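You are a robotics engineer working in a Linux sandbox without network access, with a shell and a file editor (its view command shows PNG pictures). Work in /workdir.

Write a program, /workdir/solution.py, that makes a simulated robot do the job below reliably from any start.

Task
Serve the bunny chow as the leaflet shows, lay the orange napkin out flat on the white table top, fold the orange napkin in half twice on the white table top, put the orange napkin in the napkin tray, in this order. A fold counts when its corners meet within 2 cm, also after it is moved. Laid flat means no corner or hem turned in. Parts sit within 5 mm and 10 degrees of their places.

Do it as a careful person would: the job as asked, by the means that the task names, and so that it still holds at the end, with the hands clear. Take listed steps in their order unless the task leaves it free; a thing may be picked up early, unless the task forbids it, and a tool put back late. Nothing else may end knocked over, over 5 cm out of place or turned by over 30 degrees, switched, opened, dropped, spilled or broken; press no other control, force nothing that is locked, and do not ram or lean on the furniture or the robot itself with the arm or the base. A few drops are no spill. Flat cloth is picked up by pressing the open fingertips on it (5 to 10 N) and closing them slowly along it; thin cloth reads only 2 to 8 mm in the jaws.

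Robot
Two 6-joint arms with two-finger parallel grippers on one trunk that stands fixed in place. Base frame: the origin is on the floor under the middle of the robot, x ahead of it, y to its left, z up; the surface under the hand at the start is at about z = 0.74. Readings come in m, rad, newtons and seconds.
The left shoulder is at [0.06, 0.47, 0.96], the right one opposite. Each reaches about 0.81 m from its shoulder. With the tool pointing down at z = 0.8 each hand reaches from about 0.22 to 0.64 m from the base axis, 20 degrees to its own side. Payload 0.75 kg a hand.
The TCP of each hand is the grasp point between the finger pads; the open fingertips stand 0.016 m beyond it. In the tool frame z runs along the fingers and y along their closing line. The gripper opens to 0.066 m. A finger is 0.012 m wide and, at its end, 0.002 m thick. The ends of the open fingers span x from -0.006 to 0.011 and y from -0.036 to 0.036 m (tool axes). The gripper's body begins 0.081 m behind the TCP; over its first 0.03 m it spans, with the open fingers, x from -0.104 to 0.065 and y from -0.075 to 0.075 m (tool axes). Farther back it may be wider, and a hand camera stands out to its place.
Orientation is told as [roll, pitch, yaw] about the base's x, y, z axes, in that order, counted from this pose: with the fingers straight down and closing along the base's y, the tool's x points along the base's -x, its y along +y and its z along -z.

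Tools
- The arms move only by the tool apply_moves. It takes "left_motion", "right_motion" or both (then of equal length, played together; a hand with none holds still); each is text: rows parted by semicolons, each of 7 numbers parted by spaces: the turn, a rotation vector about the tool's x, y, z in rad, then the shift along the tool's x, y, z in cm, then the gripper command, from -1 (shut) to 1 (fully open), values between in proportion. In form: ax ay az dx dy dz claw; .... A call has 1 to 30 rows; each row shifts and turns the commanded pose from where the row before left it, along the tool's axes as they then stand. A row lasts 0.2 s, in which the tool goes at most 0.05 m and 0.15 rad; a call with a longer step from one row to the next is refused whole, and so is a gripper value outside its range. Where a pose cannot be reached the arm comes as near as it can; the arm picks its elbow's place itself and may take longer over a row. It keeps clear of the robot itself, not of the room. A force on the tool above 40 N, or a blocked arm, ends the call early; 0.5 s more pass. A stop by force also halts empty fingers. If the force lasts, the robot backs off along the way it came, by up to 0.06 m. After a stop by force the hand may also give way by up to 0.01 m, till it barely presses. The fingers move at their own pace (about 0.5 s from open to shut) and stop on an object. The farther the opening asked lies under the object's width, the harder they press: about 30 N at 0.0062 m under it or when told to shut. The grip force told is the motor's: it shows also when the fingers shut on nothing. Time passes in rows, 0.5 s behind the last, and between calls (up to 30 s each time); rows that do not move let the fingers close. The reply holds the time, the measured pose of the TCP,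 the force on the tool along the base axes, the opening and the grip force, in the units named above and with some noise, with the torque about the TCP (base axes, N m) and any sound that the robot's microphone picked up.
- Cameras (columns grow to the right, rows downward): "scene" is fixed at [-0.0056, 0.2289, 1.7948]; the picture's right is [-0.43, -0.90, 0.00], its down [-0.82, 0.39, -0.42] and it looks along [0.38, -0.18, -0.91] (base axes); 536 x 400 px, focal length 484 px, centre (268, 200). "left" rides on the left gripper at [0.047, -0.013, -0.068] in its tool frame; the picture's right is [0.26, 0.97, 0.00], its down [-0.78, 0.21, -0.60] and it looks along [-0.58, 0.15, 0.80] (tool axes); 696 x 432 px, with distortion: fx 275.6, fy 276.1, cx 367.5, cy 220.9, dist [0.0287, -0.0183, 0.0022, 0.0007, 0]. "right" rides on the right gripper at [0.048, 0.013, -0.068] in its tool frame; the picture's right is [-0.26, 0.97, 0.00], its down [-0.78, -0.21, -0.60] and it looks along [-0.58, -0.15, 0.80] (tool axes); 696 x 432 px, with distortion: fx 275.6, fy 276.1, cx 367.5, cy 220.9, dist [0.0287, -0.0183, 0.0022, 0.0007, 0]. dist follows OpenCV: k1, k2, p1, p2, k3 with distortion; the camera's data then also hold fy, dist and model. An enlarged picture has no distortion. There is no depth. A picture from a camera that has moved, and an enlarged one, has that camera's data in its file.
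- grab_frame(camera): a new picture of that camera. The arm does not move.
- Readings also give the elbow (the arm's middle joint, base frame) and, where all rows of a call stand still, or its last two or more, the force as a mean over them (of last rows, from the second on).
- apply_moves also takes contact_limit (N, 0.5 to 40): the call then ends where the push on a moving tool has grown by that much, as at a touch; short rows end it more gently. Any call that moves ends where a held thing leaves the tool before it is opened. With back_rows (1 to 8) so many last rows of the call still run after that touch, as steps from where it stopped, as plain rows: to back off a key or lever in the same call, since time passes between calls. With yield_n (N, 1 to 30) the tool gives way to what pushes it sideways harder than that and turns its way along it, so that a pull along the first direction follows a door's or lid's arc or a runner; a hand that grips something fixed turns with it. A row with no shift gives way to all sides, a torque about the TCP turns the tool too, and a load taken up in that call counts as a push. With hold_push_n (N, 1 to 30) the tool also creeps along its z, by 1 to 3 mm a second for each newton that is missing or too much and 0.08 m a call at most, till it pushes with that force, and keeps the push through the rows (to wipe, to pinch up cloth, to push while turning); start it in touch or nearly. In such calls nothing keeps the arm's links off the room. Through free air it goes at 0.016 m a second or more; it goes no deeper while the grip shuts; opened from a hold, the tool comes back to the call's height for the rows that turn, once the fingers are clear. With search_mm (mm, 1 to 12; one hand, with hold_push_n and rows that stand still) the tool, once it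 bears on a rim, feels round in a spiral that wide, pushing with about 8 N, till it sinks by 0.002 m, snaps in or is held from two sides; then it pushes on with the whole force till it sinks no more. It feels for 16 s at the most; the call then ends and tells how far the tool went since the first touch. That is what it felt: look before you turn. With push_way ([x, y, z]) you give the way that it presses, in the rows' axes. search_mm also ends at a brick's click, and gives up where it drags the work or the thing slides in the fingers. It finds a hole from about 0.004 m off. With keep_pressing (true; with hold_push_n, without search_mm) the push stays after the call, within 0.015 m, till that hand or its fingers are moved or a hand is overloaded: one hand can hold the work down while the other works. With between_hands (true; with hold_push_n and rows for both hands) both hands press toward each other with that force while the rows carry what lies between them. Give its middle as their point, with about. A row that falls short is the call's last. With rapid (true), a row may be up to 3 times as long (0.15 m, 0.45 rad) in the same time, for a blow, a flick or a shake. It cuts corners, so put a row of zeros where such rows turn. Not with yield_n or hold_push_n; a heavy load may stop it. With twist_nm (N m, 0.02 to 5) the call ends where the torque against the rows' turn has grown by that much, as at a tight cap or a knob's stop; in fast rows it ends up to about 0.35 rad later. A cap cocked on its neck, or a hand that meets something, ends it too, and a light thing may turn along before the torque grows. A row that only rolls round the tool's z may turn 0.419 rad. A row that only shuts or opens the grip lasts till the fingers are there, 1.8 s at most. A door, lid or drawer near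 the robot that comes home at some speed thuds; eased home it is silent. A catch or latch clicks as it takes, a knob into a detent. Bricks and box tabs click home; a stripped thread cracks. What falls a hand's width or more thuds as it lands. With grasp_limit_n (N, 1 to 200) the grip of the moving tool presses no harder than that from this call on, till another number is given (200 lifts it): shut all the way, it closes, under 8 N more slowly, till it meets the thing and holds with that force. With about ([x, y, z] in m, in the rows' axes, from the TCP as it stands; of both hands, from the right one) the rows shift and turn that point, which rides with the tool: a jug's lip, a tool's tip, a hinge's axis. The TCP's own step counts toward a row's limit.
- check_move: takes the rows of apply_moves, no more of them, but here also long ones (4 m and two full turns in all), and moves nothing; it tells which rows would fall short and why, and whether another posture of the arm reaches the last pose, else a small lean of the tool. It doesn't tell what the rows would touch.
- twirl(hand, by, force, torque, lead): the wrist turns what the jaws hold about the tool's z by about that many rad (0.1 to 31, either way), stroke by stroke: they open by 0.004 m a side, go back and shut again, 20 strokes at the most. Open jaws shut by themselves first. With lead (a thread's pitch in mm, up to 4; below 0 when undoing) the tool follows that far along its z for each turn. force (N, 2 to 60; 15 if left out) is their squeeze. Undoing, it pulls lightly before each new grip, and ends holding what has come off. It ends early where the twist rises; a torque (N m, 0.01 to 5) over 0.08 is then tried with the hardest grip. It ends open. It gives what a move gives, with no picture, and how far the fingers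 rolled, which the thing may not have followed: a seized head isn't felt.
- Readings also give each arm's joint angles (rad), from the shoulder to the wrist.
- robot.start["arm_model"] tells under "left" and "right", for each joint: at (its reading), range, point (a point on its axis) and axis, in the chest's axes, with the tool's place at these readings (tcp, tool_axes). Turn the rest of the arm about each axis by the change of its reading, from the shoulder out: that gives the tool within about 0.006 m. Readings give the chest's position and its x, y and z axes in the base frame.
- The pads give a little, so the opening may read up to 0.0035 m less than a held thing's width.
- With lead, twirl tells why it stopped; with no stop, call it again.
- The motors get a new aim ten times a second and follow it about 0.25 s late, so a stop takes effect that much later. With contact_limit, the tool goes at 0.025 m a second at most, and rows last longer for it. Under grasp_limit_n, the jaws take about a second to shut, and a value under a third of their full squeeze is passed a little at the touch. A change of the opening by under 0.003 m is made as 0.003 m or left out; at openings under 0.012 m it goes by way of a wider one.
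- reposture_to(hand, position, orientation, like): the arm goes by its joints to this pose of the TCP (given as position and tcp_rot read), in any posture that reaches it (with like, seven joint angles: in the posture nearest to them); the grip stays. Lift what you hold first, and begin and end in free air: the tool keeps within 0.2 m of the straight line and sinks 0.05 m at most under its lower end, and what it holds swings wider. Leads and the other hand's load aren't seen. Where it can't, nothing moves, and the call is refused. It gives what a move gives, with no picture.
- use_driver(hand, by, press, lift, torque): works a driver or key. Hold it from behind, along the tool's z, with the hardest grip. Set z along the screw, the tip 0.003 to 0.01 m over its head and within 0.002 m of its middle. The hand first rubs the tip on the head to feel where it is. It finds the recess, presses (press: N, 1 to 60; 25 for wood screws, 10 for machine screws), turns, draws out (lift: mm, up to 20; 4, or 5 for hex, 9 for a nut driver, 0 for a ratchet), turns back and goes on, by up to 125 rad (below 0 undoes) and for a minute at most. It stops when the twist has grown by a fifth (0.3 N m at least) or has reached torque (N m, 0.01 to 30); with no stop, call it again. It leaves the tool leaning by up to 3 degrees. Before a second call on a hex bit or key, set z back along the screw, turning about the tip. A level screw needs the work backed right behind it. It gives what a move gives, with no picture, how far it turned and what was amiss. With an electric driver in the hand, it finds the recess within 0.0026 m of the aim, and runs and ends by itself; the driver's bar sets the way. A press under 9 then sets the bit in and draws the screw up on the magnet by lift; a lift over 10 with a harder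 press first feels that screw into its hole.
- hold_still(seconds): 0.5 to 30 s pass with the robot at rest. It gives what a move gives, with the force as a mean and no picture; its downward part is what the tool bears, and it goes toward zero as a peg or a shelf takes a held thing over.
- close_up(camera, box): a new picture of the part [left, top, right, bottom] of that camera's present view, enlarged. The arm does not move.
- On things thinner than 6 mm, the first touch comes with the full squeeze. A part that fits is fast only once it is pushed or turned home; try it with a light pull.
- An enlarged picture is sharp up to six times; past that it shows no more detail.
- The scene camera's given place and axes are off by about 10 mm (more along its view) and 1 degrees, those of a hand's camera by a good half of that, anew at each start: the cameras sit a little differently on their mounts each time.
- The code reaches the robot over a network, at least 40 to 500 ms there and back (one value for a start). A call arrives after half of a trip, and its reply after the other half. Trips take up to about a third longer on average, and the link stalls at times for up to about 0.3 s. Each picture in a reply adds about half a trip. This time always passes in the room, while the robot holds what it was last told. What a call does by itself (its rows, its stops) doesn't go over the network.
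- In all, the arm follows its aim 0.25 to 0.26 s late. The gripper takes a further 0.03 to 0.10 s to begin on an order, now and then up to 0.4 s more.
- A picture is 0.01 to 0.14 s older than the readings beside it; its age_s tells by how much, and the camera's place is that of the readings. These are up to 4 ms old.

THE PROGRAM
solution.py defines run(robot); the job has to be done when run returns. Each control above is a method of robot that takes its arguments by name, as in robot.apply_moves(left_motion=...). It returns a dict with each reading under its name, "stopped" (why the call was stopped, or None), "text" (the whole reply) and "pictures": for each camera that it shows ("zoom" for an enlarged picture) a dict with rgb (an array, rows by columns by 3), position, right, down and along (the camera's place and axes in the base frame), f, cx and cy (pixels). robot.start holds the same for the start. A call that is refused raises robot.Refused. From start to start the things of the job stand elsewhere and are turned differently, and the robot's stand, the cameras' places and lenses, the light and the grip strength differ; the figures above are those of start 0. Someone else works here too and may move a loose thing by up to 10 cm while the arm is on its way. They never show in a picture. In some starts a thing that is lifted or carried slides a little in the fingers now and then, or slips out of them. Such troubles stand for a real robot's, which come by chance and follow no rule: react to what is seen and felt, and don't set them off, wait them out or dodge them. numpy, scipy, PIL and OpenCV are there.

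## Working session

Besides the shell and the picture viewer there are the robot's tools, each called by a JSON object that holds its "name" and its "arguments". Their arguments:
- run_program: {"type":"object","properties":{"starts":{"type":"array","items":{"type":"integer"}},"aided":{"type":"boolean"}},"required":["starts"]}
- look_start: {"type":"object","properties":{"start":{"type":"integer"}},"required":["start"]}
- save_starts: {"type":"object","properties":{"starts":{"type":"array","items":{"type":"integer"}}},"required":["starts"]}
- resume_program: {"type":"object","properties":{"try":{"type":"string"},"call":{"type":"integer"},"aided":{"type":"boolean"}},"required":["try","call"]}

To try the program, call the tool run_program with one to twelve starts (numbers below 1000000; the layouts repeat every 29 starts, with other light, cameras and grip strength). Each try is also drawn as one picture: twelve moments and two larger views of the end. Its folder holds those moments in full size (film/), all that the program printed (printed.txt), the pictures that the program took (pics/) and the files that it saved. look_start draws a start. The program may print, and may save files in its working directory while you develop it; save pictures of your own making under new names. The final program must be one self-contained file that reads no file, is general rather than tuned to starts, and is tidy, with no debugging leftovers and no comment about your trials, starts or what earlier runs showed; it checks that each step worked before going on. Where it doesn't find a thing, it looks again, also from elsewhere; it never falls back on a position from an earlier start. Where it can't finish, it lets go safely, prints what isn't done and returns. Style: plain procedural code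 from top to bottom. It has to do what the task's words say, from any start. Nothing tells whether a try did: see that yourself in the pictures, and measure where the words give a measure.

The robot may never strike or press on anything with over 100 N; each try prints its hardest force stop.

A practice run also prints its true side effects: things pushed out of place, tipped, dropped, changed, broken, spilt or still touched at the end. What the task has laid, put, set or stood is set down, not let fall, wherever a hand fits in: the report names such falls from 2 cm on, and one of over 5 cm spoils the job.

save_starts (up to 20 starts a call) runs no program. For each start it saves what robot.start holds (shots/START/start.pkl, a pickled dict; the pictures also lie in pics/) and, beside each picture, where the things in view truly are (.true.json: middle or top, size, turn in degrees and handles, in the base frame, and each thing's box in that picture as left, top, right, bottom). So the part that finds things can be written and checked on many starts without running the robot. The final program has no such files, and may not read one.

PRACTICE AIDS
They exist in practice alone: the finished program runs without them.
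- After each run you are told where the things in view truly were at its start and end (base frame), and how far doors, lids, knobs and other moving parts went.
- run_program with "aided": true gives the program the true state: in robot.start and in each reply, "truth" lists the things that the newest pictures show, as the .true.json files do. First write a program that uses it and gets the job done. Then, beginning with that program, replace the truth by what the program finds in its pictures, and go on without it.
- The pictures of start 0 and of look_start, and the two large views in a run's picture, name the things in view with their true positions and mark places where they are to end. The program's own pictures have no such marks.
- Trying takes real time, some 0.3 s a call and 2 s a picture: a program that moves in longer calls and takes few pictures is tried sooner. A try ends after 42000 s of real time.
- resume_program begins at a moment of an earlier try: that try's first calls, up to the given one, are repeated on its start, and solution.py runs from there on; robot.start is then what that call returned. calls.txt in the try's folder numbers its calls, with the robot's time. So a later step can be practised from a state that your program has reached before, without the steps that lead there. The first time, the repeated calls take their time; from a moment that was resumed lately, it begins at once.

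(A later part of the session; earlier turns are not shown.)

```bash
cd /workdir && cat src/p1_arms.py src/p4_room.py
```

```text
"""Serve the bunny chow, spread the napkin, fold it twice and put it in its tray.

Lengths are in metres, angles in radians.  A pose of a hand is
[x, y, z, roll, pitch, yaw], with x, y, z the point between its fingertips.
"""
import cv2
import numpy as np
from scipy import ndimage
from scipy.optimize import least_squares
from scipy.spatial.transform import Rotation

HANDS = ("left", "right")
SIDE = {"left": 1.0, "right": -1.0}
TABLE = 0.74
OPENING = 0.066
TIP = np.array([0.0035, 0.0, 0.016])
DOWN = np.diag([-1.0, 1.0, -1.0])
FLANGE = np.array([[0.0, 0.0, 1.0], [0.0, 1.0, 0.0], [-1.0, 0.0, 0.0]])
UPPER_ARM, ELBOW_BEND, FOREARM, WRIST = np.hypot(0.3, 0.06), np.arctan2(0.06, 0.3), 0.3, 0.2
JOINT_LOW = np.array([-2.9, -1.7, 0.2, -2.0, 0.22, -2.9])
JOINT_HIGH = np.array([2.9, 1.15, 2.95, 2.0, 2.1, 2.9])
# A first guess of how far each joint trails its command when it runs backward and forward.
TRAIL = np.array([[-0.002, -0.015, -0.008, -0.002, -0.005, -0.002], [0.002, 0.0, 0.0, 0.002, 0.0, 0.002]])

JOB = {}     # the robot, its last reply and the steps that are done
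ARM = {}     # for each hand: its calibration and what it was last told
PLACE = {}   # for each thing: [x, y, yaw], as last seen
LEVEL = {}   # for each thing that is not on the table top itself: the height of its underside


# ---------------------------------------------------------------- geometry

def turn(axis, angle):
    """Rotation matrices about the x (0), y (1) or z (2) axis."""
    angle = np.asarray(angle, float)
    i, j = (axis + 1) % 3, (axis + 2) % 3
    m = np.zeros(angle.shape + (3, 3))
    m[..., axis, axis] = 1.0
    m[..., i, i] = m[..., j, j] = np.cos(angle)
    m[..., j, i] = np.sin(angle)
    m[..., i, j] = -np.sin(angle)
    return m


def spin(vector):
    return Rotation.from_rotvec(vector).as_matrix()


def spin_of(matrix):
    return Rotation.from_matrix(matrix).as_rotvec()


def wrap(angle, period=2 * np.pi):
    return (angle + period / 2) % period - period / 2


def length(v):
    return np.linalg.norm(v, axis=-1)


def unit(v):
    return v / np.maximum(length(v), 1e-9)[..., None]


def heading(v):
    return np.arctan2(v[..., 1], v[..., 0])


def way(angle):
    return np.stack([np.cos(angle), np.sin(angle)], -1)


def at_height(xy, z):
    xy = np.asarray(xy, float)[..., :2]
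    return np.concatenate([xy, np.broadcast_to(z, xy.shape[:-1])[..., None]], -1)


def attitude(pose):
    """The tool's axes (as columns) at these poses."""
    return turn(2, pose[..., 5]) @ turn(1, pose[..., 4]) @ turn(0, pose[..., 3]) @ DOWN


def make_pose(hand, point, axes):
    """The pose with this point and these axes, its yaw on the turn the wrist can take."""
    pose = np.r_[point, Rotation.from_matrix(axes @ DOWN).as_euler("xyz")]
    outward = bearing(hand, point)
    pose[5] = outward + wrap(pose[5] - outward)
    return pose


def raised(pose, by):
    return pose + np.array([0, 0, by, 0, 0, 0])


def other(hand):
    return "right" if hand == "left" else "left"


# ---------------------------------------------------------------- arms

def bearing(hand, point):
    return heading(np.asarray(point)[..., :2] - ARM[hand]["shoulder"][:2])


def forward(hand, q):
    """TCP and tool axes for these joint angles."""
    waist = turn(2, q[..., 0])
    upper = waist @ turn(1, q[..., 1] + ELBOW_BEND)
    fore = waist @ turn(1, q[..., 1] + q[..., 2] - np.pi / 2)
    axes = fore @ turn(0, q[..., 3]) @ turn(1, q[..., 4]) @ turn(0, q[..., 5]) @ FLANGE
    tcp = UPPER_ARM * upper[..., 2] + FOREARM * fore[..., 0] + WRIST * axes[..., 2]
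    return ARM[hand]["shoulder"] + tcp, axes


def inverse(hand, tcp, axes, longest=UPPER_ARM + FOREARM - 1e-4):
    """Joint angles, elbow up; a pose beyond reach gives the arm stretched towards it."""
    w = tcp - WRIST * axes[..., 2] - ARM[hand]["shoulder"]
    span = np.minimum(length(w), longest)
    rise = np.arctan2(length(w[..., :2]), w[..., 2])
    upper = rise - np.arccos((UPPER_ARM ** 2 + span ** 2 - FOREARM ** 2) / (2 * UPPER_ARM * span))
    fore = np.arctan2(UPPER_ARM * np.cos(upper) - span * np.cos(rise),
                      span * np.sin(rise) - UPPER_ARM * np.sin(upper))
    m = np.swapaxes(turn(2, heading(w)) @ turn(1, fore), -1, -2) @ axes @ FLANGE.T
    return np.stack([heading(w), upper - ELBOW_BEND, fore - upper + ELBOW_BEND + np.pi / 2,
                     np.arctan2(m[..., 1, 0], -m[..., 2, 0]), np.arccos(np.clip(m[..., 0, 0], -1, 1)),
                     np.arctan2(m[..., 0, 1], m[..., 0, 2])], -1)


def joints_for(hand, pose):
    """The joint readings at which the fingertips truly are at this pose."""
    fault, axes = ARM[hand]["fault"], attitude(pose)
    return inverse(hand, pose[..., :3] - axes @ TIP - fault[6:9], axes, 0.602) - fault[:6]


def true_tool(hand, q, fault):
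    """True TCP and axes at these readings.  A fault holds the six joint offsets,
    the shift of the arm's foot, and the shift and turn of the hand's camera."""
    tcp, axes = forward(hand, q + fault[:6])
    return tcp + fault[6:9], axes


def reachable(hand, pose):
    q = joints_for(hand, pose)
    bend = q[..., 2] + ARM[hand]["fault"][2]
    return ((q > JOINT_LOW) & (q < JOINT_HIGH)).all(-1) & (bend > 0.46)


def read_tool(hand, reply):
    angles = np.r_[0.0, 0.0, 0.0, reply[hand + "_tcp_rot"]]
    return np.array(reply[hand + "_position"], float), attitude(angles)


def read_joints(hand):
    return inverse(hand, *read_tool(hand, JOB["reply"]))


def where(hand):
    """The pose at which the fingertips are now."""
    tcp, axes = true_tool(hand, read_joints(hand), ARM[hand]["fault"])
    return make_pose(hand, tcp + axes @ TIP, axes)


def gap(hand):
    return JOB["reply"][hand + "_finger_gap"]


def begin(robot):
    for state in (JOB, ARM, PLACE, LEVEL):
        state.clear()
    JOB.update(robot=robot, reply=robot.start, done=[])
    for hand in HANDS:
        tcp, axes = read_tool(hand, robot.start)
        picture = robot.start["pictures"][hand]
        shoulder = np.add(robot.start["chest position"], robot.start["arm_model"][hand]["point"][1])
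        ARM[hand] = dict(shoulder=shoulder, fault=np.zeros(15), lead=np.zeros(6), trail=TRAIL.copy(), aim=(tcp, axes),
                         opening=gap(hand), white=None, drifted=True, misses=0,
                         mount=(axes.T @ (picture["position"] - tcp), axes.T @ camera_axes(picture)))
        ARM[hand]["goal"] = where(hand)


def learn_trail(hand, commands, before):
    """Note how far the joints that ran in this move trail their commands."""
    q = read_joints(hand)
    last_step = commands[-1] - commands[max(len(commands) - 4, 0)]
    for trail, sign in zip(ARM[hand]["trail"], (-1, 1)):
        ran = (sign * (q - before) > 0.008) & (sign * last_step > 0.003)
        trail += 0.35 * np.clip(commands[-1] - q - trail, -0.015, 0.015) * ran


def step_towards(aim, tcp, axes):
    """The next aim of a tool, no farther from the last than a row may go."""
    shift, twist = tcp - aim[0], spin_of(aim[1].T @ axes)
    share = 1 / max(1.0, length(shift) / 0.049, length(twist) / 0.148)
    return aim[0] + share * shift, aim[1] @ spin(share * twist)


def is_off_aim(hand):
    """True if the hand is farther from its commanded pose than soft joints can account for."""
    (tcp, axes), aim = read_tool(hand, JOB["reply"]), ARM[hand]["aim"]
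    return length(tcp - aim[0]) > 0.08 or length(spin_of(aim[1].T @ axes)) > 0.3


def play(paths, **options):
    """Run rows of [pose, opening] for one or both hands.  True if nothing stopped them."""
    count = max(len(path) for path in paths.values())
    for first in range(0, count, 30):
        motions, commands = {}, {}
        for hand, path in paths.items():
            arm = ARM[hand]
            part = np.asarray(path)[np.minimum(np.arange(first, min(first + 30, count)), len(path) - 1)]
            commands[hand] = np.vstack([inverse(hand, *arm["aim"]), joints_for(hand, part[:, :6]) + arm["lead"]])
            aims = [arm["aim"]]
            for tcp, axes in zip(*forward(hand, commands[hand][1:])):
                aims.append(step_towards(aims[-1], tcp, axes))
            rows = [np.r_[spin_of(a.T @ b), a.T @ (q - p) * 100, np.clip(2 * opening / OPENING - 1, -1, 1)]
                    for (p, a), (q, b), opening in zip(aims, aims[1:], part[:, 6])]
            motions[hand + "_motion"] = ";".join(" ".join("%.5f" % v for v in row) for row in rows)
            arm.update(aim=aims[-1], goal=part[-1, :6], opening=part[-1, 6])
        before = {hand: read_joints(hand) for hand in paths}
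        reply = JOB["reply"] = JOB["robot"].apply_moves(**motions, **options)
        # Where one hand falls short, the call ends for both.
        cut = reply["stopped"] or any(key.startswith(("left hand", "right hand")) for key in reply)
        for hand in paths:
            if cut or is_off_aim(hand):
                ARM[hand].update(aim=read_tool(hand, reply), goal=where(hand), lead=np.zeros(6), drifted=True)
            else:
                learn_trail(hand, commands[hand], before[hand])
        if reply["stopped"]:
            return False
    return True


def line(start, end, count, opening):
    """Rows from one pose to another that set off and arrive gently."""
    s = np.arange(1, count + 1) / count
    s = 0.5 * s + 0.25 * (1 - np.cos(np.pi * s))
    return np.c_[start + s[:, None] * (end - start), np.full(count, opening)]


def glide(routes, pace=0.03, opening=None, fine=False, **options):
    """Take the hands together through their lists of poses, by pace per row.
    A fine move keeps the lead that was learnt against the joints' friction."""
    routes = {hand: np.vstack([ARM[hand]["goal"], route]) for hand, route in routes.items()}
    paths = {hand: [] for hand in routes}
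    for leg in range(max(len(route) for route in routes.values()) - 1):
        ends = {hand: route[np.minimum([leg, leg + 1], len(route) - 1)] for hand, route in routes.items()}
        count = max(max(length(b[:3] - a[:3]) / pace, length(b[3:] - a[3:]) / min(0.1, 5 * pace))
                    for a, b in ends.values())
        for hand, (a, b) in ends.items():
            width = ARM[hand]["opening"] if opening is None else opening
            paths[hand].extend(line(a, b, int(count) + 1, width))
    if not fine:
        for hand in routes:
            ARM[hand]["lead"] = np.zeros(6)
    return play(paths, **options)


def creep(poses, pace=0.008):
    """A short, exact move: the command runs ahead of each joint by as much as that joint will trail it."""
    for hand, pose in poses.items():
        arm, q = ARM[hand], read_joints(hand)
        to_go, lag = joints_for(hand, pose) - q, inverse(hand, *arm["aim"]) - q
        back, forth = 0.7 * arm["trail"] + 0.3 * arm["trail"].mean(0)
        lead = np.where(to_go > 0.0015, np.maximum(lag, forth), np.where(to_go < -0.0015, np.minimum(lag, back), lag))
        arm["lead"] = np.clip(lead, -0.06, 0.06)
    return glide(poses, pace, fine=True)


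def trim(hands, within, tries=3):
    """Correct these hands sideways, at the height they have got to."""
    for _ in range(tries):
        misses = {hand: where(hand) - ARM[hand]["goal"] for hand in hands}
        astray = {hand: raised(ARM[hand]["goal"], miss[2]) for hand, miss in misses.items()
                  if length(miss[:2]) > within or length(wrap(miss[3:])) > 0.02}
        if not astray:
            return
        creep(astray)


def renew_aim(hand):
    """After a touch the commanded pose is known only roughly: set it anew, in free air."""
    arm = ARM[hand]
    if arm["drifted"]:
        tcp, axes = arm["aim"]
        try:
            JOB["reply"] = JOB["robot"].reposture_to(
                hand=hand, position=tcp.tolist(), like=JOB["reply"][hand + "_joint angles"],
                orientation=Rotation.from_matrix(axes @ DOWN).as_euler("xyz").tolist())
            arm["drifted"] = False
        except JOB["robot"].Refused:
            pass


def set_opening(hands, opening, rows=1, **options):
    """Move the fingers to this opening in so many rows, with the hands still."""
    steps = np.arange(1, rows + 1) / rows
    return play({hand: [np.r_[ARM[hand]["goal"], gap(hand) + s * (opening - gap(hand))] for s in steps]
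                 for hand in hands}, **options)


def rest_pose(hand):
    return np.array([0.3, 0.46 * SIDE[hand], 1.0, 0.0, 0.0, 0.0])


# ---------------------------------------------------------------- keeping clear

# The hand's body as boxes of (x from, x to, half y, back from, back to), counted from the fingertips.
HAND_BOXES = ((-0.04, 0.028, 0.078, 0.088, 0.122), (0.028, 0.062, 0.024, 0.085, 0.11),
              (-0.12, -0.04, 0.027, 0.11, 0.155), (-0.043, 0.025, 0.04, 0.13, 0.21))
DECK_FRONT, DECK_TOP = 0.165, 0.89


def hand_points(opening):
    """Points on the hand's surface in the tool's axes, the fingers' ends left out."""
    points = [(x, sign * (opening / 2 + y), -back) for back in (0.008, 0.018, 0.03, 0.045, 0.06, 0.075)
              for x in (-0.005 - 0.4 * back, 0.0, 0.005 + 0.26 * back)
              for y in (0.09 * back, 0.002 + min(0.42 * back, 0.028)) for sign in (-1, 1)]
    for low, high, half, *backs in HAND_BOXES:
        points += [(x, y, -back) for x in np.linspace(low, high, 3) for y in np.linspace(-half, half, 2 + int(half / 0.015))
                   for back in backs]
    return np.array(points)


def clearance(poses, points, skip=()):
    """For each pose, how near these points of the hand come to anything."""
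    points = poses[..., None, :3] + points @ np.swapaxes(attitude(poses), -1, -2)
    gaps = [points[..., 2] - TABLE + 0.012, np.maximum(points[..., 0] - DECK_FRONT + 0.01, points[..., 2] - DECK_TOP)]
    gaps += [np.maximum(*distance_to(name, points)) for name in PLACE if name in SIZE and name not in skip]
    if "leaflet" in PLACE:
        aside = np.abs(own_frame(PLACE["leaflet"], points)[..., 1]) - LEAFLET_HALF
        gaps.append(np.max([0.9 * before_leaflet(points), aside, points[..., 2] - TABLE - LEAFLET_HEIGHT], 0) - 0.004)
    return np.min(gaps, 0).min(-1)


def unwound(hand, poses):
    """These poses, with each yaw on the turn that the wrist can take."""
    poses, outward = np.array(poses, float), bearing(hand, poses)
    poses[..., 5] = outward + wrap(poses[..., 5] - outward)
    return poses


def strain(hand, poses):
    """0 where the arm is at ease, rising to 1 near its limits and to 100 beyond them."""
    q = joints_for(hand, poses)
    room = np.minimum(q - JOINT_LOW, JOINT_HIGH - q).min(-1)
    return np.where(reachable(hand, poses), np.maximum(np.clip(1 - room / 0.2, 0, 1), np.clip(2 - q[..., 2] / 0.4, 0, 1)), 100.0)


def backed(poses, by):
    """These poses, drawn back along the fingers."""
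    poses = np.array(poses, float)
    poses[..., :3] -= by * attitude(poses)[..., 2]
    return poses


def combinations(*choices):
    return np.stack(np.meshgrid(*choices, indexing="ij"), -1).reshape(-1, len(choices))


def travel(hand, goal, opening=None, load=None, skip=(), pace=0.03):
    """Go to a pose over whatever lies between; load holds points of what the hand carries."""
    start = ARM[hand]["goal"]
    points = np.vstack([hand_points(OPENING if load is None else gap(hand)), [[0, 0, 0]] if load is None else load])
    best = (-1.0, None)
    for height, pull in combinations(max(start[2], goal[2]) + np.arange(0, 0.15, 0.015), [0.0, 0.1]):
        first, last = np.r_[start[:2], height, start[3:]], np.r_[goal[:2], height, goal[3:]]
        middle = (first + last) / 2
        middle[0] = max(middle[0] - pull, min(middle[0], 0.32))
        room = clearance(np.vstack([np.linspace(first, middle, 12)[1:], np.linspace(middle, last, 12)[:-1]]), points, skip).min()
        if room > best[0] + 0.003:
            best = (room, [first, middle, last, goal] if pull else [first, last, goal])
        if room > 0.028:
            break
    return glide({hand: best[1]}, pace, opening)


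def park(hand):
    if length(ARM[hand]["goal"] - rest_pose(hand)) > 0.01:
        travel(hand, rest_pose(hand))
        renew_aim(hand)


def view_pose(hand, target, distance, slant=0.0):
    """A clear pose from which the hand's camera looks down on this point: as steeply as it can, or with this slant from its own side."""
    target = at_height(target, TABLE)
    yaw = 0.0 if slant else bearing(hand, target) / 2
    angles = combinations(np.array([-0.3, 0.0, 0.3]) - SIDE[hand] * slant, np.arange(-0.7, 0.55, 0.1), yaw + np.arange(-1.2, 1.3, 0.3))
    poses = unwound(hand, aim_camera(hand, target, distance, angles))
    eyes, _ = camera_at(hand, poses[:, :3], attitude(poses), ARM[hand]["fault"])
    cost = (length(unit(eyes - target)[:, :2] - [0.0, SIDE[hand] * slant]) * 3 + np.abs(angles[:, 0] + SIDE[hand] * slant)
            + np.abs(angles[:, 2] - yaw) * 0.4 + strain(hand, poses)
            + 50 * (clearance(poses, hand_points(OPENING)) < 0.035) + 50 * (poses[:, 2] < TABLE + 0.09))
    return poses[cost.argmin()]


def nearer_hand(point):
    return "left" if point[1] > 0.05 else "right"


def look_at(hand, target, distance, slant=0.0, **carrying):
    park(other(hand))
    travel(hand, view_pose(hand, target, distance, slant), **(carrying or {"opening": OPENING}))
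    return look(hand)


# ---------------------------------------------------------------- touching down

def push_felt(hand):
    return JOB["reply"][hand + "_wrist_force"][2] - ARM[hand]["idle"]


def lower(poses, heights):
    """Come down to these poses through these heights, noting at the first what force is felt in free air."""
    for step, height in enumerate(heights):
        creep({hand: raised(pose, height) for hand, pose in poses.items()}, pace=0.012)
        if not step:
            for hand in poses:
                ARM[hand]["idle"] = JOB["reply"][hand + "_wrist_force"][2]


def press(hands, force, deepest=0.004):
    """Lean the shoulders on until the hands push down with this force, or have sunk that far below their goals."""
    for _ in range(8):
        weak = [hand for hand in hands if push_felt(hand) < force - 1 and where(hand)[2] > ARM[hand]["goal"][2] - deepest]
        if not weak:
            return
        for hand in weak:
            ARM[hand]["lead"][1] += np.clip((force - push_felt(hand)) / 700, 0.002, 0.012)
        play({hand: [np.r_[ARM[hand]["goal"], ARM[hand]["opening"]]] * 2 for hand in weak})
```

```bash
cd /workdir && cat src/p5_serve.py | head -330
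```

```text
# ---------------------------------------------------------------- finding things

def largest_piece(mask, points):
    """The outline of the largest piece that this mask marks on a grid of points; None if it is too small for the napkin."""
    mask = cv2.morphologyEx(mask.astype(np.uint8), cv2.MORPH_OPEN, np.ones((3, 3), np.uint8))
    loop = max(cv2.findContours(mask, cv2.RETR_EXTERNAL, cv2.CHAIN_APPROX_NONE)[0], key=cv2.contourArea, default=None)
    if loop is None or cv2.contourArea(loop) * length(points[1, 0] - points[0, 0]) ** 2 < 0.007:
        return None
    return points[loop[:, 0, 1], loop[:, 0, 0], :2]


def find_cloth(views, low, high, step=0.003):
    """The outline of the napkin on the table in this area, or None."""
    points = at_height(grid(low, high, step), TABLE + 0.002)
    mask = np.nan_to_num(from_above(views, [likeness(view, "cloth") for view in views], points)) > 0.5
    for name in PLACE:
        if name in PATCH:
            mask &= distance_to(name, points)[0] > 0
    return largest_piece(mask, points)


def find_table_edge(views):
    """Where the table top begins, on the robot's side."""
    points = at_height(grid((0.1, -0.4), (0.45, 0.4), 0.003), TABLE)
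    share = np.nan_to_num(from_above(views, [likeness(view, "table") for view in views], points)).mean(1)
    return points[np.argmax(share > 0.6 * share.max()), 0, 0]


def find_things(views):
    """Find the leaflet, the table's edge, the loose parts and the napkin in pictures of the whole table."""
    if "leaflet" not in PLACE:
        place, score = find_leaflet(views)
        if score > 0.25:
            PLACE["leaflet"] = place
    JOB["edge"] = find_table_edge(views)
    loose = [name for name in SEATS if name not in JOB["done"]]
    for name in loose:
        PLACE.pop(name, None)
        LEVEL.pop(name, None)
    for name in loose:
        place, score = spot(views, name, (0.15, -0.75), (0.75, 0.4), avoid=[thing for thing in PLACE if thing in PATCH])
        if score > 0.25:
            PLACE[name] = place
    JOB["cloth"] = find_cloth(views, (0.15, -0.4), (0.8, 0.7))
    if JOB["cloth"] is not None:
        PLACE["heap"] = np.r_[JOB["cloth"].mean(0), 0.0]


def look_for(name):
    """Search for a part that is not where it was: first around there, then all over the table."""
    if name in PLACE:
        view = look_at(nearer_hand(PLACE[name]), PLACE[name], 0.3)
        measure(view, "board", 0.0)
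        for level in (0.0, BOARD_TOP):
            LEVEL[name] = level
            if measure(view, name, 0.14, tilt=0.1) and (distance_to("board", at_height(PLACE[name], 0.0))[0] < 0) == (level > 0):
                return True
    for shift in (0.03, -0.04):
        for hand in HANDS:
            travel(hand, overview_poses(hand, shift * SIDE[hand])[0])
        find_things(overview(HANDS, shift))
        if name in PLACE and measure(look_at(nearer_hand(PLACE[name]), PLACE[name], 0.22), name, 0.04):
            return True
    return False


# ---------------------------------------------------------------- planning the grasps

GRIP = {"loaf": 9, "plug": 6, "chutney": 20, "carrot": 20, "raita": 20, "spoon": 20}
BREAD = ("loaf", "plug")
HOVER = 0.05


def seat_of(name):
    """Where a part belongs, as [x, y, yaw]; the plug goes by the loaf that it closes."""
    if name == "plug":
        return PLACE["loaf"]
    return np.r_[laid(SEATS[name][:2], PLACE["board"]), PLACE["board"][2]]


def grasps_of(name):
    """Ways to hold a part, as rows of the hand's pose in the part's frame and the width held."""
    pitches, across = np.arange(-0.8, 0.81, 0.1), [-np.pi / 2, np.pi / 2]
    if name == "loaf":
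        grasps = combinations([0], [0], [0.04], [-0.36, -0.25, -0.15, -0.07, 0, 0.07, 0.15, 0.25, 0.36], pitches, across, [0.058])
        grasps[:, 0] = -0.01 * grasps[:, 3] * np.sin(grasps[:, 5])
        return grasps
    if name == "plug":
        return np.vstack([combinations([0], [0], [0.0155], [-0.12, 0, 0.12], pitches, yaws, [width])
                          for yaws, width in ((across, 0.04), ([0, np.pi], 0.056))])
    if name == "spoon":
        return np.vstack([combinations([-0.04, -0.028, -0.015, 0.0], [0], [0.0028 + 0.01 * roll ** 2], [roll], pitches, [0, np.pi], [0.011])
                          for roll in (-0.4, -0.3, -0.15, 0, 0.15, 0.3, 0.4)])
    return combinations([0], [0], [0.017], [0], pitches, np.arange(24) * np.pi / 12, [0.0415])


def wide_enough(width):
    return np.minimum(OPENING, width + np.where(width < 0.02, 0.013, 0.02))


def holding_poses(hand, grasps, places, level):
    xy = places[..., :2] + grasps[..., :1] * way(places[..., 2])
    angles = grasps[..., 3:6] + places[..., 2:] * [0, 0, 1]
    return unwound(hand, np.concatenate([at_height(xy, TABLE + level + grasps[..., 2]), angles], -1))


def awkwardness(hand, poses, openings, skip):
    """The cost of working at these poses: 100 or more where they are out of reach or touch something."""
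    cost = np.maximum(strain(hand, poses), strain(hand, backed(poses, HOVER)) / 2) + strain(hand, raised(poses, HOVER)) // 100 * 2
    cost[cost >= 50] = 200.0
    for opening in np.unique(openings):
        these = (cost < 50) & (openings == opening)
        room = np.minimum(*(clearance(p[these], hand_points(opening), skip) for p in (poses, backed(poses, 0.025))))
        cost[these] += np.clip(1 - room / 0.014, 0, 9) ** 2 * 6 + 100 * (room < 0)
    return cost


def seat_choices(name):
    """Rows of the turns about the vertical, and about the spoon's handle, that a part may have over its seat."""
    turns = np.arange(0, 2 * np.pi, PERIOD.get(name, np.pi / 12))
    return combinations(turns, np.arange(-0.4, 0.41, 0.1) if name == "spoon" else [0.0])


def seat_costs(hand, name, grasps):
    """For each of these grasps and each seat choice, the cost of putting the part in its seat."""
    costs = []
    for yaw, roll in seat_choices(name):
        poses = holding_poses(hand, grasps, seat_of(name) + [0, 0, yaw], SEATS[name][2] + 0.004 * (name == "spoon"))
        poses[:, 3] += roll * np.cos(grasps[:, 5])
        costs.append(awkwardness(hand, poses, grasps[:, 6] + 0.007, (name, "board") + ("loaf",) * (name == "plug")) + 5 * abs(roll))
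    return np.transpose(costs + 100 * is_askew(grasps))


def is_askew(grasps):
    """True for grasps that tip the loaf: they only serve to fetch it from afar."""
    return (grasps[:, 6] > 0.057) & (np.abs(grasps[:, 3]) > 0.1)


def lean_costs(hand, grasps):
    return (6 + 60 * is_askew(grasps)) * np.abs(grasps[:, 3]) + 2 * np.abs(grasps[:, 4]) + (hand == "left") + (grasps[:, 6] == 0.056)


def pick_choices(hand, name):
    """The best grasps for a part where it lies, and their costs."""
    grasps, level = grasps_of(name), LEVEL.get(name, 0.0)
    under = ["board"] * (level > 0) + ["loaf"] * (level > 0.03)
    poses = holding_poses(hand, grasps, PLACE[name], level)
    cost = awkwardness(hand, poses, wide_enough(grasps[:, 6]), [name] + under) + lean_costs(hand, grasps)
    best = np.argsort(cost)[:60]
    return grasps[best], cost[best]


def plan_part(name):
    """The cost, hand and grasp of the best way to take a part straight to its seat."""
    plans = []
    for hand in HANDS:
        grasps, cost = pick_choices(hand, name)
        cost = cost + seat_costs(hand, name, grasps).min(1)
        plans.append((cost.min(), hand, grasps[cost.argmin()], None))
    return min(plans, key=lambda plan: plan[0])


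def plan_relay(name):
    """The cost, hand, grasp and free place for a part that must be put down and taken anew on its way."""
    steps = np.arange(-0.175, 0.18, 0.025)
    places = PLACE[name] + combinations(steps, steps, np.arange(12) * np.pi / 6)
    points = at_height(places[:, None, :2] + np.linspace(-1, 1, 3)[:, None] * SIZE[name][0] * way(places[:, None, 2]), TABLE)
    room = [distance_to(thing, points)[0] for thing in PLACE if thing in SIZE and thing != name] + [points[..., 0] - JOB["edge"]]
    if JOB["cloth"] is not None:
        room.append(length(points[..., None, :2] - JOB["cloth"][::4]).min(-1))
    room = np.min(room, axis=(0, 2)) - SIZE[name][1]
    places, onward = places[room > 0.015], []
    for hand in HANDS:
        grasps = grasps_of(name)[grasps_of(name)[:, 5] < np.pi + 0.1]
        cost = seat_costs(hand, name, grasps).min(1) + lean_costs(hand, grasps)
        onward += [cost[i] + 2 * strain(hand, holding_poses(hand, grasps[i], places, 0.0)) for i in np.argsort(cost)[:40]]
    onward = np.min(onward, 0) + 60 * np.maximum(0.05 - room[room > 0.015], 0)
    plans = [(200.0, None, None, None)]
    for hand in HANDS:
        for grasp, cost in list(zip(*pick_choices(hand, name)))[:8]:
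            few = np.argsort(onward + strain(hand, holding_poses(hand, grasp, places, 0.0)))[:30]
            poses = holding_poses(hand, grasp, places[few], 0.0)
            cost = cost + onward[few] + awkwardness(hand, poses, np.full(len(few), grasp[6] + 0.01), [name])
            plans.append((cost.min(), hand, grasp, places[few[cost.argmin()]]))
    return min(plans, key=lambda plan: plan[0])


def plan_step(name):
    """The best next move of a part.  Only where there is no other may the hand come close over the soft heap of cloth."""
    for level in (0.0, -0.035):
        LEVEL["heap"] = level
        cost, hand, grasp, place = plan_part(name)
        if cost > 12:
            cost, hand, grasp, place = min(plan_relay(name), (cost + 2, hand, grasp, place), key=lambda plan: plan[0])
        if cost < 100:
            break
    return cost, hand, grasp, place


# ---------------------------------------------------------------- serving

def draw_out_board():
    """If a hand has no room to work at the board for the robot's deck, grip the board between two hollows and draw it out a little."""
    start = PLACE["board"]
    for pull in (0.0, 0.015, 0.03, 0.042):
        PLACE["board"] = start + [pull, 0, 0]
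        upright = {name: grasps_of(name)[np.abs(grasps_of(name)[:, 3:5]).sum(1) < 0.01] for name in ("loaf", "chutney", "spoon")}
        seating = max(min(seat_costs(hand, name, grasps[:12]).min() for hand in HANDS) for name, grasps in upright.items())
        pushing = min(clearance(push_poses("right", sign), hand_points(OPENING), list(PLACE)).max() for sign in (-1, 1))
        if seating < 1.2 and pushing > 0.01:
            break
    PLACE["board"] = start
    if not pull:
        return
    hand = "right"
    measure(look_at(hand, start, 0.3), "board", 0.14)
    pairs = np.array([(seat_of(a)[:2], seat_of(b)[:2]) for a in DISHES for b in DISHES if a != b])
    poses = unwound(hand, np.c_[at_height(pairs.mean(1), TABLE + 0.0105), np.zeros((6, 2)), heading(pairs[:, 0] - pairs[:, 1]) + np.pi / 2])
    pose = poses[(awkwardness(hand, poses, np.full(6, 0.056), ["board"]) - poses[:, 0]).argmin()]
    travel(hand, raised(pose, 0.04), 0.056)
    lower({hand: pose}, [0.02, 0.008, 0.0])
    set_opening([hand], 0.0, grasp_limit_n=25)
    set_opening([hand], 0.0)
    print('   board grip', gap(hand), pull)  #D
    creep({hand: pose + [pull, 0, 0, 0, 0, 0]}, pace=0.005)
    let_go(hand, 0.04)
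    measure(look_at(hand, start + [pull, 0, 0], 0.3), "board", 0.06)
    print('   board', PLACE['board'] - start)  #D


def let_go(hand, width):
    """Open the fingers and draw back; where they catch in a hollow, ease them out of it first."""
    opening, start = min(OPENING, width + 0.008), where(hand)
    for rise in (0.005, 0.01, 0.015):
        set_opening([hand], opening, 2)
        if gap(hand) < opening - 0.003:
            set_opening([hand], opening, 2)
        if gap(hand) > opening - 0.003:
            break
        print('   CAUGHT', gap(hand))  #D
        set_opening([hand], 0.0)
        creep({hand: raised(start, rise)})
    else:
        set_opening([hand], opening, 2)
    clear = backed(where(hand), 0.02)
    creep({hand: clear})
    glide({hand: backed(clear, HOVER)}, pace=0.012, fine=True)
    renew_aim(hand)


def is_still_there(name, hand, tilt):
    place = PLACE[name].copy()
    found = measure(look(hand), name, 0.0, tilt=tilt) and length(PLACE[name][:2] - place[:2]) < 0.006
    PLACE[name] = place
    return found


def reach_down(name, hand, pose, above, opening, tilt):
    """Bring the open fingers down around a part.  They draw back if it is seen to have gone, or if they land on something."""
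    glide({hand: backed(pose, above + 0.024)}, pace=0.012)
    creep({hand: backed(pose, above + 0.012)})
    if not is_still_there(name, hand, tilt):
        print('   NOT SEEN CLOSE', name)  #D
        glide({hand: backed(pose, above + HOVER)}, pace=0.012)
        if not is_still_there(name, hand, tilt):
            print('   GONE', name)  #D
            return False
        glide({hand: backed(pose, above + 0.018)}, pace=0.012)
    set_opening([hand], opening)
    for back in (above + 0.007, above / 4 + 0.003, 0.0):
        creep({hand: backed(pose, back)})
        print('   down %.1f' % ((where(hand) - backed(pose, back))[2] * 1e3), end='')  #D
        if (where(hand) - backed(pose, back))[2] > 0.0055:
            print('   LANDED', name)  #D
            glide({hand: backed(pose, above + HOVER)}, pace=0.012)
            renew_aim(hand)
            return False
    trim([hand], 0.002, 2)
    return True


def pick_up(name, hand, grasp):
    """Take a part with this grasp.  Gives its origin and axes in the tool's frame, or None."""
    level, above = LEVEL.get(name, 0.0), SIZE[name][3] - grasp[2]
    planned = holding_poses(hand, grasp, PLACE[name], level)
    park(other(hand))
    travel(hand, backed(planned, HOVER + above), OPENING)
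    tilt = 0.1 if level and name != "plug" else 0.008
    fit = measure(look(hand), name, 0.03, tilt=tilt)
    if not fit:
        look_for(name)
        return None
    pose = holding_poses(hand, grasp, PLACE[name], level)
    if length(pose[:2] - planned[:2]) > 0.015 or abs(pose[5] - planned[5]) > 0.25:
        return None
    if level:
        pose[:2] += fit["axes"][:2, 2] * (grasp[2] + above / 2)
        pose[2] = max(pose[2], TABLE + BOARD_TOP + 0.001)
    if not reach_down(name, hand, pose, above, wide_enough(grasp[6]), tilt):
        return None
    set_opening([hand], 0.0, grasp_limit_n=GRIP[name])
    set_opening([hand], 0.0)
    print('   grip', name, hand, grasp.round(2), gap(hand), JOB['reply'][hand + '_grasp_force'], ((where(hand) - pose) * 1e3).round(1)[:3])  #D
    if not grasp[6] * (0.7 if name in BREAD else 1.0) - 0.004 < gap(hand) < grasp[6] + 0.005:
        let_go(hand, grasp[6])
        return None
    now = where(hand)
    origin, axes = attitude(now).T @ (body_of(name)[1] - now[:3]), attitude(now).T @ fit["axes"]
    origin[1] = -grasp[2] * axes[1, 2]
    LEVEL.pop(name, None)
    glide({hand: raised(pose, 0.035)}, pace=0.012)
    return None if has_lost(hand, name, grasp) else (origin, axes)


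def pose_for(hand, hold, place, level, roll=0.0):
    """The hand's pose at which what it holds is at this place."""
    axes, pivot = turn(2, place[2]) @ turn(0, roll), np.array([0, 0, 0.006])
    tool = axes @ hold[1].T
    return make_pose(hand, at_height(place, TABLE + level) + pivot - axes @ pivot - tool @ hold[0], tool)


def see_held(view, name, hold, width):
    """Fit the part between the fingers, which squash the bread.  Gives its origin and axes in the tool's frame."""
    tip, tool = view["tool"]
    closing = np.abs(hold[1][1])
    squash = 1 - closing ** 2 * (1 - view["gap"] / width) * (name in BREAD)
    fits = [fit_shape(view, lambda eye: edges_of(name, eye / squash) * np.r_[squash, squash, 1, 1, 1],
                      tip + tool @ (hold[0] + shift), tool @ hold[1], np.r_[0.004 - 0.003 * closing, 0.015 + 0.05 * closing],
```

```bash
cd /workdir && cat src/p5_serve.py | tail -n +331
```

```text
                      reaches=(16, 10, 6, 4, 3))
            for shift in ([0, 0, 0], [0, 0, 0.007], [0.005, 0, 0], [-0.005, 0, 0])]
    fit = max(fits, key=lambda fit: fit["met"] * (1.15 if fit is fits[0] else 1))
    print('   held', name, fit['met'], round(fit['share'], 2), ((tool.T @ (fit["origin"] - tip) - hold[0]) * 1e3).round(1), np.degrees(spin_of(tool.T @ fit['axes'] @ hold[1].T)).round(1))  #D
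    return (tool.T @ (fit["origin"] - tip), tool.T @ fit["axes"]) if fit["share"] > 0.45 and fit["met"] > 20 else hold


def held_body(view, name, hold):
    tip, tool = view["tool"]
    return [(name, tip + tool @ hold[0], tool @ hold[1])]


def load_of(name, hold):
    """What travel() has to know of a held part."""
    points = np.vstack([at_height(loop[::4], z) for rings in BODIES[name] for loop, z in rings])
    return dict(load=hold[0] + points @ hold[1].T, skip=[name], pace=0.025)


def has_lost(hand, name, grasp):
    """True if the part has left the fingers; it is then thought to lie under them."""
    if gap(hand) > grasp[6] / 2:
        return False
    print('   LOST', name, where(hand))  #D
    PLACE[name] = np.r_[where(hand)[:2], PLACE[name][2]]
    glide({hand: raised(where(hand), 0.03)})
    renew_aim(hand)
    look_for(name)
    return True


def wiggle(hand):
    """Circle the fingertips from the wrist, so that a part that rests on the rim of its seat slips in."""
    pose, steps = ARM[hand]["goal"], np.arange(1, 19)
    arm = attitude(pose)[:, 2] * (WRIST + TIP[2])
    swings = [spin(at_height(size * way(angle), 0.0)) for size, angle in zip(np.interp(steps, [0, 9, 16, 18], [0.012, 0.028, 0.028, 0]), steps * 0.85)]
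    play({hand: [np.r_[make_pose(hand, pose[:3] + swing @ arm - arm, swing @ attitude(pose)), 0.0] for swing in swings]})


def see_board_past(hand, name, hold):
    """Measure the board, looking past the part in the hand."""
    for aside in (0.12, -0.12, 0.0):
        view = look_at(hand, PLACE["board"][:2] + [0, aside], 0.28, **load_of(name, hold))
        held = held_body(view, name, hold)
        fit = measure(view, "board", 0.0, held) or measure(view, "board", 0.14, held)
        if fit:
            return fit
    return None


def aim_at_seat(name, hand, grasp, hold):
    """Carry the held part over its seat and aim it by sight.  Gives the pose in which it
    will sit, its turn there and how it lies in the hand, or None if it is lost on the way."""
    seen = None
    for _ in range(3):
        yaw, roll = seat_choices(name)[seat_costs(hand, name, grasp[None])[0].argmin()]
        planned = pose_for(hand, hold, seat_of(name) + [0, 0, yaw], SEATS[name][2], roll)
        travel(hand, raised(planned, 0.035 if name == "plug" else 0.05), **load_of(name, hold))
        if has_lost(hand, name, grasp):
            return None
        view = look(hand)
        hold = see_held(view, name, hold, grasp[6])
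        seen = measure(view, "board", 0.0, held_body(view, name, hold)) or seen
        if name == "plug":
            seen = measure(view, "loaf", 0.0, held_body(view, name, hold)) or seen
        pose = pose_for(hand, hold, seat_of(name) + [0, 0, yaw], SEATS[name][2], roll)
        print('   aim', ((pose - planned) * 1e3).round(1), seen and (seen['met'], round(float(seen['share']), 2))); aim_truth(view, name, hold)  #D
        if not seen:
            seen = see_board_past(hand, name, hold)
        elif length(pose[:2] - planned[:2]) < 0.015:
            break
    # The fingertips stay above the rim of the seat.
    pose[2] = max(pose[2], TABLE + (SEATS["loaf"][2] + SIZE["loaf"][3] + 0.005 if name == "plug" else BOARD_TOP))
    return pose, yaw, hold


def went_in(name, hand, grasp, hold, pose):
    """Ease the held part into its seat.  False if it is felt or seen to catch on the rim."""
    for height in (0.006, 0.0015):
        creep({hand: raised(pose, height)})
    if name != "plug":
        press([hand], 3.0, 0.007)
        print('   pressed', ((where(hand) - pose) * 1e3).round(1)[:3], round(push_felt(hand), 1), end='')  #D
        wiggle(hand)
    print('   end', ((where(hand) - pose) * 1e3).round(1)[:3], round(push_felt(hand), 1))  #D
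    high = where(hand)[2] - pose[2]
    if name == "spoon":
        return creep({hand: raised(where(hand), 0.002)})
    if name in DISHES:
        return high < 0.0035
    if name == "loaf":
        creep({hand: raised(pose, high + 0.001)})
    origin, axes = see_held(look(hand), name, hold, grasp[6])
    seat_truth(name)  #D
    return high < 0.006 and length(spin_of(axes @ hold[1].T)[:2]) < 0.07


def put_in_seat(name, hand, grasp, hold):
    """Set the held part down in its seat, aiming anew where it catches.  False if it is lost on the way."""
    for tries_left in (2, 1, 0):
        aim = aim_at_seat(name, hand, grasp, hold)
        if aim is None:
            return False
        pose, yaw, hold = aim
        lower({hand: pose}, [0.028, 0.02, 0.012])
        trim([hand], 0.0007)
        if has_lost(hand, name, grasp):
            return False
        if went_in(name, hand, grasp, hold, pose) or not tries_left:
            break
        glide({hand: raised(pose, 0.03)}, pace=0.012)
    LEVEL[name], PLACE[name] = SEATS[name][2], seat_of(name) + [0, 0, yaw]
    let_go(hand, grasp[6] + 0.012 * (name == "plug"))
    return True


def put_aside(name, hand, grasp, hold, place):
    pose = pose_for(hand, hold, place, 0.0)
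    travel(hand, raised(pose, 0.03), **load_of(name, hold))
    if not has_lost(hand, name, grasp):
        lower({hand: pose}, [0.012, 0.002])
        press([hand], 2.0, 0.01)
        PLACE[name] = place
        let_go(hand, grasp[6])


def misfit(hand, name):
    """Look at a part on the board.  Under 1 if it sits well in its seat."""
    set_opening([hand], OPENING)
    for distance in (0.0, 0.2, 0.27):
        view = look_at(hand, seat_of(name), distance) if distance else look(hand)
        base = measure(view, "board", distance / 5)
        if name == "plug":
            base = measure(view, "loaf", 0.0)
            PLACE[name][:2] = PLACE["loaf"][:2]
        fit = measure(view, name, 0.0, tilt=0.008 if name == "plug" else 0.15)
        if base and fit:
            turned = wrap(PLACE[name][2] - seat_of(name)[2], PERIOD.get(name, 1e-9))
            high = (fit["origin"][2] - base["origin"][2] - SEATS[name][2]) * (name != "plug")
            print('   seen', (own_frame(seat_of(name), PLACE[name]) * 1e3).round(1), 'yaw %.1f high %.1f tilt %.1f share %.2f' % (np.degrees(turned), high * 1e3, np.degrees(np.arccos(fit['axes'][2, 2])), fit['share']), distance)  #D
            aside, lean = length(PLACE[name][:2] - seat_of(name)[:2]), length(fit["axes"][:2, 2])
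            if name == "spoon":
                return max(aside / 0.007, abs(turned) / 0.12, high / 0.005, lean / 0.13)
            return max(aside / 0.0035, abs(turned) / 0.1, high / 0.0028, lean / 0.055)
    look_for(name)
    return 9.0


def nudge_spoon():
    """Press the shut fingertips into the bowl of the spoon that lies askew in its seat, and draw it to the middle of its hollow."""
    angles, plans = combinations([-0.3, -0.15, 0.0, 0.15, 0.3], np.arange(-0.6, 0.61, 0.15), np.arange(12) * np.pi / 6), []
    for hand in HANDS:
        poses = unwound(hand, np.c_[np.tile(at_height(laid(BOWL_MIDDLE, seat_of("spoon")), TABLE + 0.02), (len(angles), 1)), angles])
        cost = awkwardness(hand, poses, np.full(len(poses), 0.01), ["board", "spoon"]) + 3 * np.abs(angles[:, :2]).sum(1)
        plans.append((cost.min(), hand, poses[cost.argmin()]))
    cost, hand, pose = min(plans, key=lambda plan: plan[0])
    park(other(hand))
    travel(hand, backed(pose, 0.07), OPENING)
    error = misfit(hand, "spoon")
    print('   nudge', hand, round(cost, 1), pose.round(2), round(error, 2))  #D
    if cost > 100 or not 0.45 < error < 3:
        return error
    start, end = (np.r_[laid(BOWL_MIDDLE, place), pose[2:]] for place in (PLACE["spoon"], seat_of("spoon")))
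    lead = np.clip(end - start, -0.007, 0.007)
    start, end = start + lead / 2, end + 1.5 * lead
    glide({hand: raised(start, 0.045)}, pace=0.008, opening=0.0)
    lower({hand: start}, [0.025, 0.012, 0.003])
    press([hand], 3.0, 0.005)
    st('   nudged', [hand])  #D
    glide({hand: raised(end, 0.003)}, pace=0.003, fine=True)
    wiggle(hand)
    st('   nudged', [hand])  #D
    creep({hand: raised(end, 0.02)})
    glide({hand: backed(end, 0.07)}, pace=0.012, fine=True)
    renew_aim(hand)
    return misfit(hand, "spoon")


def sits(hand, name, tolerance):
    """True if the part that was put down at its seat is seen to sit there; the spoon is helped in."""
    LEVEL[name] = SEATS[name][2]
    error = misfit(hand, name)
    seat_truth(name)  #D
    for _ in range(6):
        if name == "spoon" and 0.65 < error < 3:
            error = nudge_spoon()
            seat_truth(name)  #D
    return error < tolerance


def serve(name):
    """Bring one part to its seat.  True once it is seen to sit there."""
    puts, moved = 0, [name]
    for _ in range(12):
        if name not in PLACE and not look_for(name):
            return False
        part, (cost, hand, grasp, place) = name, plan_step(name)
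        neighbours = [thing for thing in SEATS if thing in PLACE and thing not in moved + JOB["done"]]
        if cost > 100 and neighbours:
            part = min(neighbours, key=lambda thing: length(PLACE[thing][:2] - PLACE[name][:2]))
            moved.append(part)
            cost, hand, grasp, place = plan_relay(part)
        if cost > 100:
            return False
        hold = pick_up(part, hand, grasp)
        if hold and place is not None:
            put_aside(part, hand, grasp, hold, place)
        elif hold:
            put_in_seat(name, hand, grasp, hold)
        if name in on_board() and length(PLACE[name][:2] - seat_of(name)[:2]) < 0.02:
            puts += 1
            if sits(hand, name, 1.0 if puts < 3 else 1.8):
                return True
    return False
```

View /workdir/runs/198_start104/film.png

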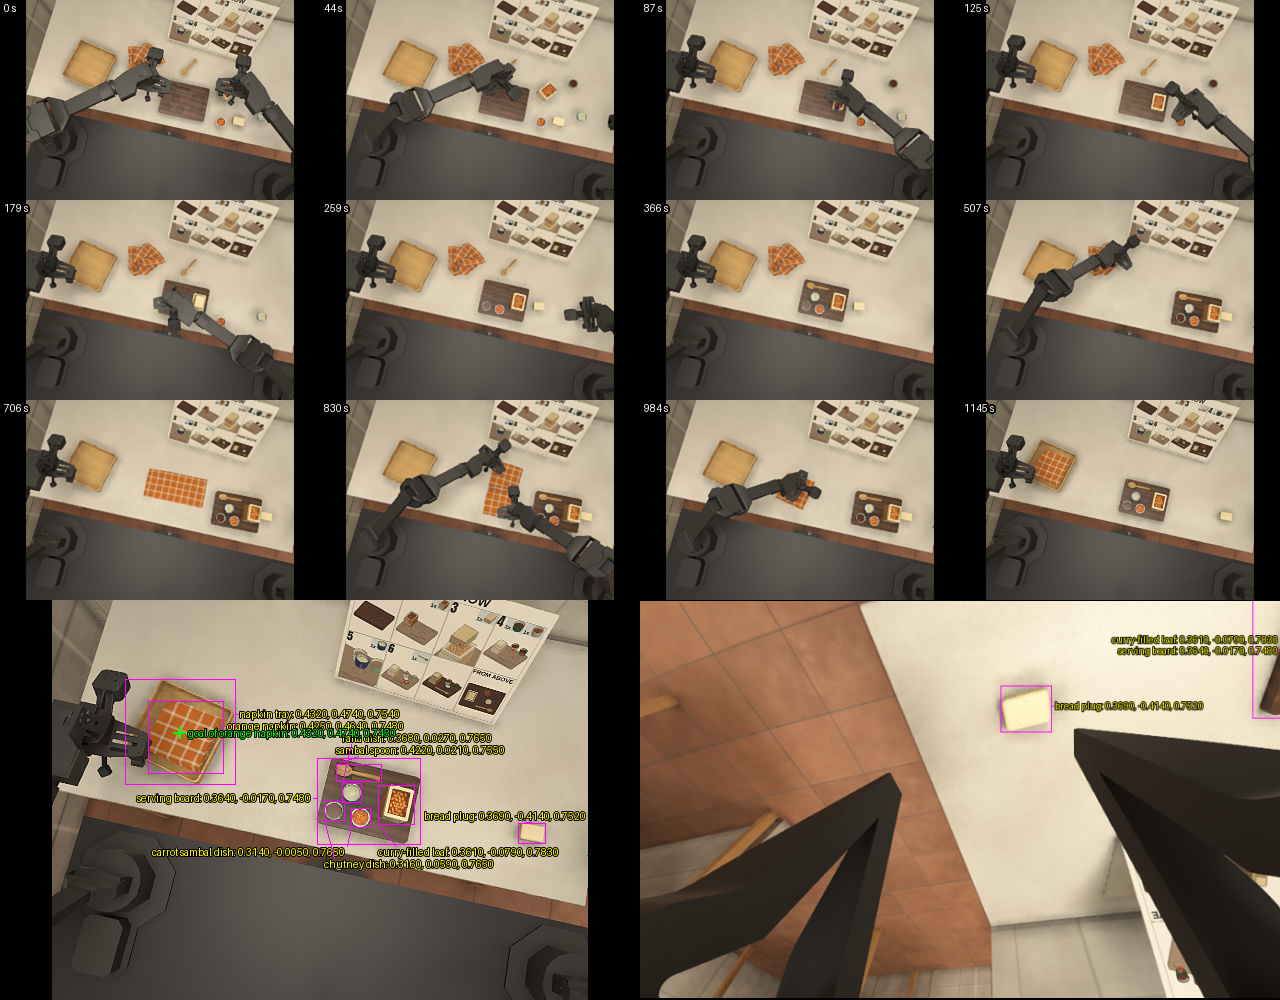

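```bash
cd /workdir && head -30 runs/198_start104/dev.txt | cut -c1-220; grep -h "TRUE plug\|TRUE loaf" runs/19[0-9]_*/dev.txt runs/18[0-9]_*/dev.txt | awk '{for(i=1;i<=NF;i++) if($i=="tilt") print $2, $(i+1)}' | sort | uniq -c; grep -n -i "sound\|thud" runs/198_start104/calls.txt | head; sed -n 75,130p runs/198_start104/calls.txt | cut -c1-120
```

```text
   down 2.9   down -0.3   down -0.3   grip loaf right [ 0.    0.    0.04  0.   -0.   -1.57  0.06] 0.05 6.9 [-1.7  0.3 -2.2]
   held loaf 189 0.93 [ 1.6 -0.3  0.5] [ 0.1 -0.   0.3]
   aim [ 1.2 -0.2  0.5  1.7  0.2  3.6] (45, 0.76)
   EST-TRUE held [-4.4 -6.5 -0.5] base [-4.1 -5.9] yaw -1
   pressed [ 0.1 -0.4 -0.3] 3.4   end [-2.8  1.3 -2.4] 0.7
   held loaf 183 0.91 [-0.2 -0.2 -2.1] [ 0.2 -0.2  0.2]
   TRUE loaf [2.  0.9] yaw 1 tilt 0 [0.749, 0.809]
   seen [1.4 0.1] yaw 0.1 high -1.3 tilt 0.3 share 0.97 0.0
   TRUE loaf [1.  0.9] yaw 0 tilt 0 [0.749, 0.809]
   down 0.1   down 0.5   down 0.5   grip plug right [ 0.    0.    0.02  0.   -0.    1.57  0.04] 0.0345 5.2 [-1.1 -1.8  2.1]
   held plug 40 0.47 [ 0.2 -0.3 -0.2] [ 0.2 -3.1 -0.8]
   aim [ -2.8  -0.5  -0.3   3.3  53.6 -15. ] (73, 0.96)
   EST-TRUE held [-6.  -6.6  6. ] base [-5.8 -6.6] yaw 178
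   end [0.1 0.1 2.1] 10.4
   held plug 77 0.88 [-1.5 -0.2  1.7] [ 0.2 -0.7  0.8]
   TRUE plug [-0.1  2.9] yaw 0 tilt 9 [0.795, 0.827]
   seen [-0.7 -2.4] yaw -0.2 high -0.0 tilt 0.1 share 0.70 0.0
   TRUE plug [-0.1  2.9] yaw 0 tilt 9 [0.8, 0.833]
   down 1.5   down -0.1   down -1.5   grip chutney right [0.   0.   0.02 0.   0.1  3.93 0.04] 0.042 16.6 [ 2.2  1.  -1.1]
   held chutney 101 0.82 [ 0.8 -0.4  1.1] [0.2 0.  0. ]
   aim [-0.5 -0.8  1.1  3.4 -0.8  0.2] (49, 0.82)
   EST-TRUE held [-4.5 -6.  -0.9] base [-4.6 -7. ] yaw 209
   pressed [ 0.3 -0.1 -0.3] 6.1   end [ 0.2  1.9 -1.6] 1.2
   seen [-1.1 -0.4] yaw 0.0 high -0.0 tilt 1.0 share 0.95 0.0
   TRUE chutney [-1.9  0.3] yaw 0 tilt 0 [0.749, 0.781]
   down -0.2   down -0.0   down -0.4   grip carrot right [ 0.    0.    0.02  0.   -0.    4.71  0.04] 0.042 17.6 [ 0.4  0.2 -1.3]
   held carrot 96 0.81 [ 1.5 -0.3 -0.1] [ 0.1  0.2 -0. ]
   aim [ 0.   2.2 -0.1  2.5 -2.8  0.5] (77, 0.93)
   EST-TRUE held [-4.8 -5.2  0.1] base [-4.7 -6. ] yaw 74
   pressed [1.1 0.5 0.1] 3.2   end [ 1.4  1.8 -1. ] -0.8
    310 loaf 0
     39 loaf 1
      5 loaf 2
      3 loaf 3
      1 loaf 4
      1 loaf 5
     10 loaf 6
      1 loaf 8
    247 plug 0
     43 plug 1
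      4 plug 10
      1 plug 11
      2 plug 13
     37 plug 2
     22 plug 3
      5 plug 4
      2 plug 5
      1 plug 6
      3 plug 7
      1 plug 8
     14 plug 9
75 90.5 s apply_moves
76 94.7 s apply_moves
77 95.6 s apply_moves
78 95.7 s grab_frame
79 97.0 s apply_moves
80 98.3 s apply_moves
81 99.9 s apply_moves
82 100.8 s apply_moves
83 100.9 s grab_frame
84 105.7 s apply_moves
85 105.8 s grab_frame
86 106.0 s grab_frame
87 107.4 s apply_moves
88 108.4 s apply_moves
89 108.5 s grab_frame
90 108.7 s grab_frame
91 109.8 s apply_moves
92 110.7 s apply_moves
93 111.7 s apply_moves
94 112.5 s apply_moves
95 113.4 s apply_moves
96 115.6 s apply_moves
97 117.0 s apply_moves
98 118.2 s apply_moves
99 124.8 s apply_moves
100 130.1 s apply_moves
101 130.2 s grab_frame
102 130.4 s grab_frame
103 131.4 s apply_moves
104 132.2 s apply_moves
105 133.1 s apply_moves
106 134.0 s apply_moves
107 134.9 s apply_moves
108 135.0 s grab_frame
109 135.2 s grab_frame
110 136.6 s apply_moves
111 137.9 s apply_moves
112 139.6 s apply_moves
113 140.4 s apply_moves
114 140.5 s grab_frame
115 140.7 s grab_frame
116 148.1 s apply_moves
117 154.5 s apply_moves
118 154.7 s grab_frame
119 154.8 s grab_frame
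120 156.2 s apply_moves
121 157.2 s apply_moves
122 157.4 s grab_frame
123 157.6 s grab_frame
124 158.7 s apply_moves
125 159.5 s apply_moves
126 160.6 s apply_moves
127 161.4 s apply_moves
128 163.6 s apply_moves
129 164.4 s apply_moves
130 165.6 s apply_moves
```

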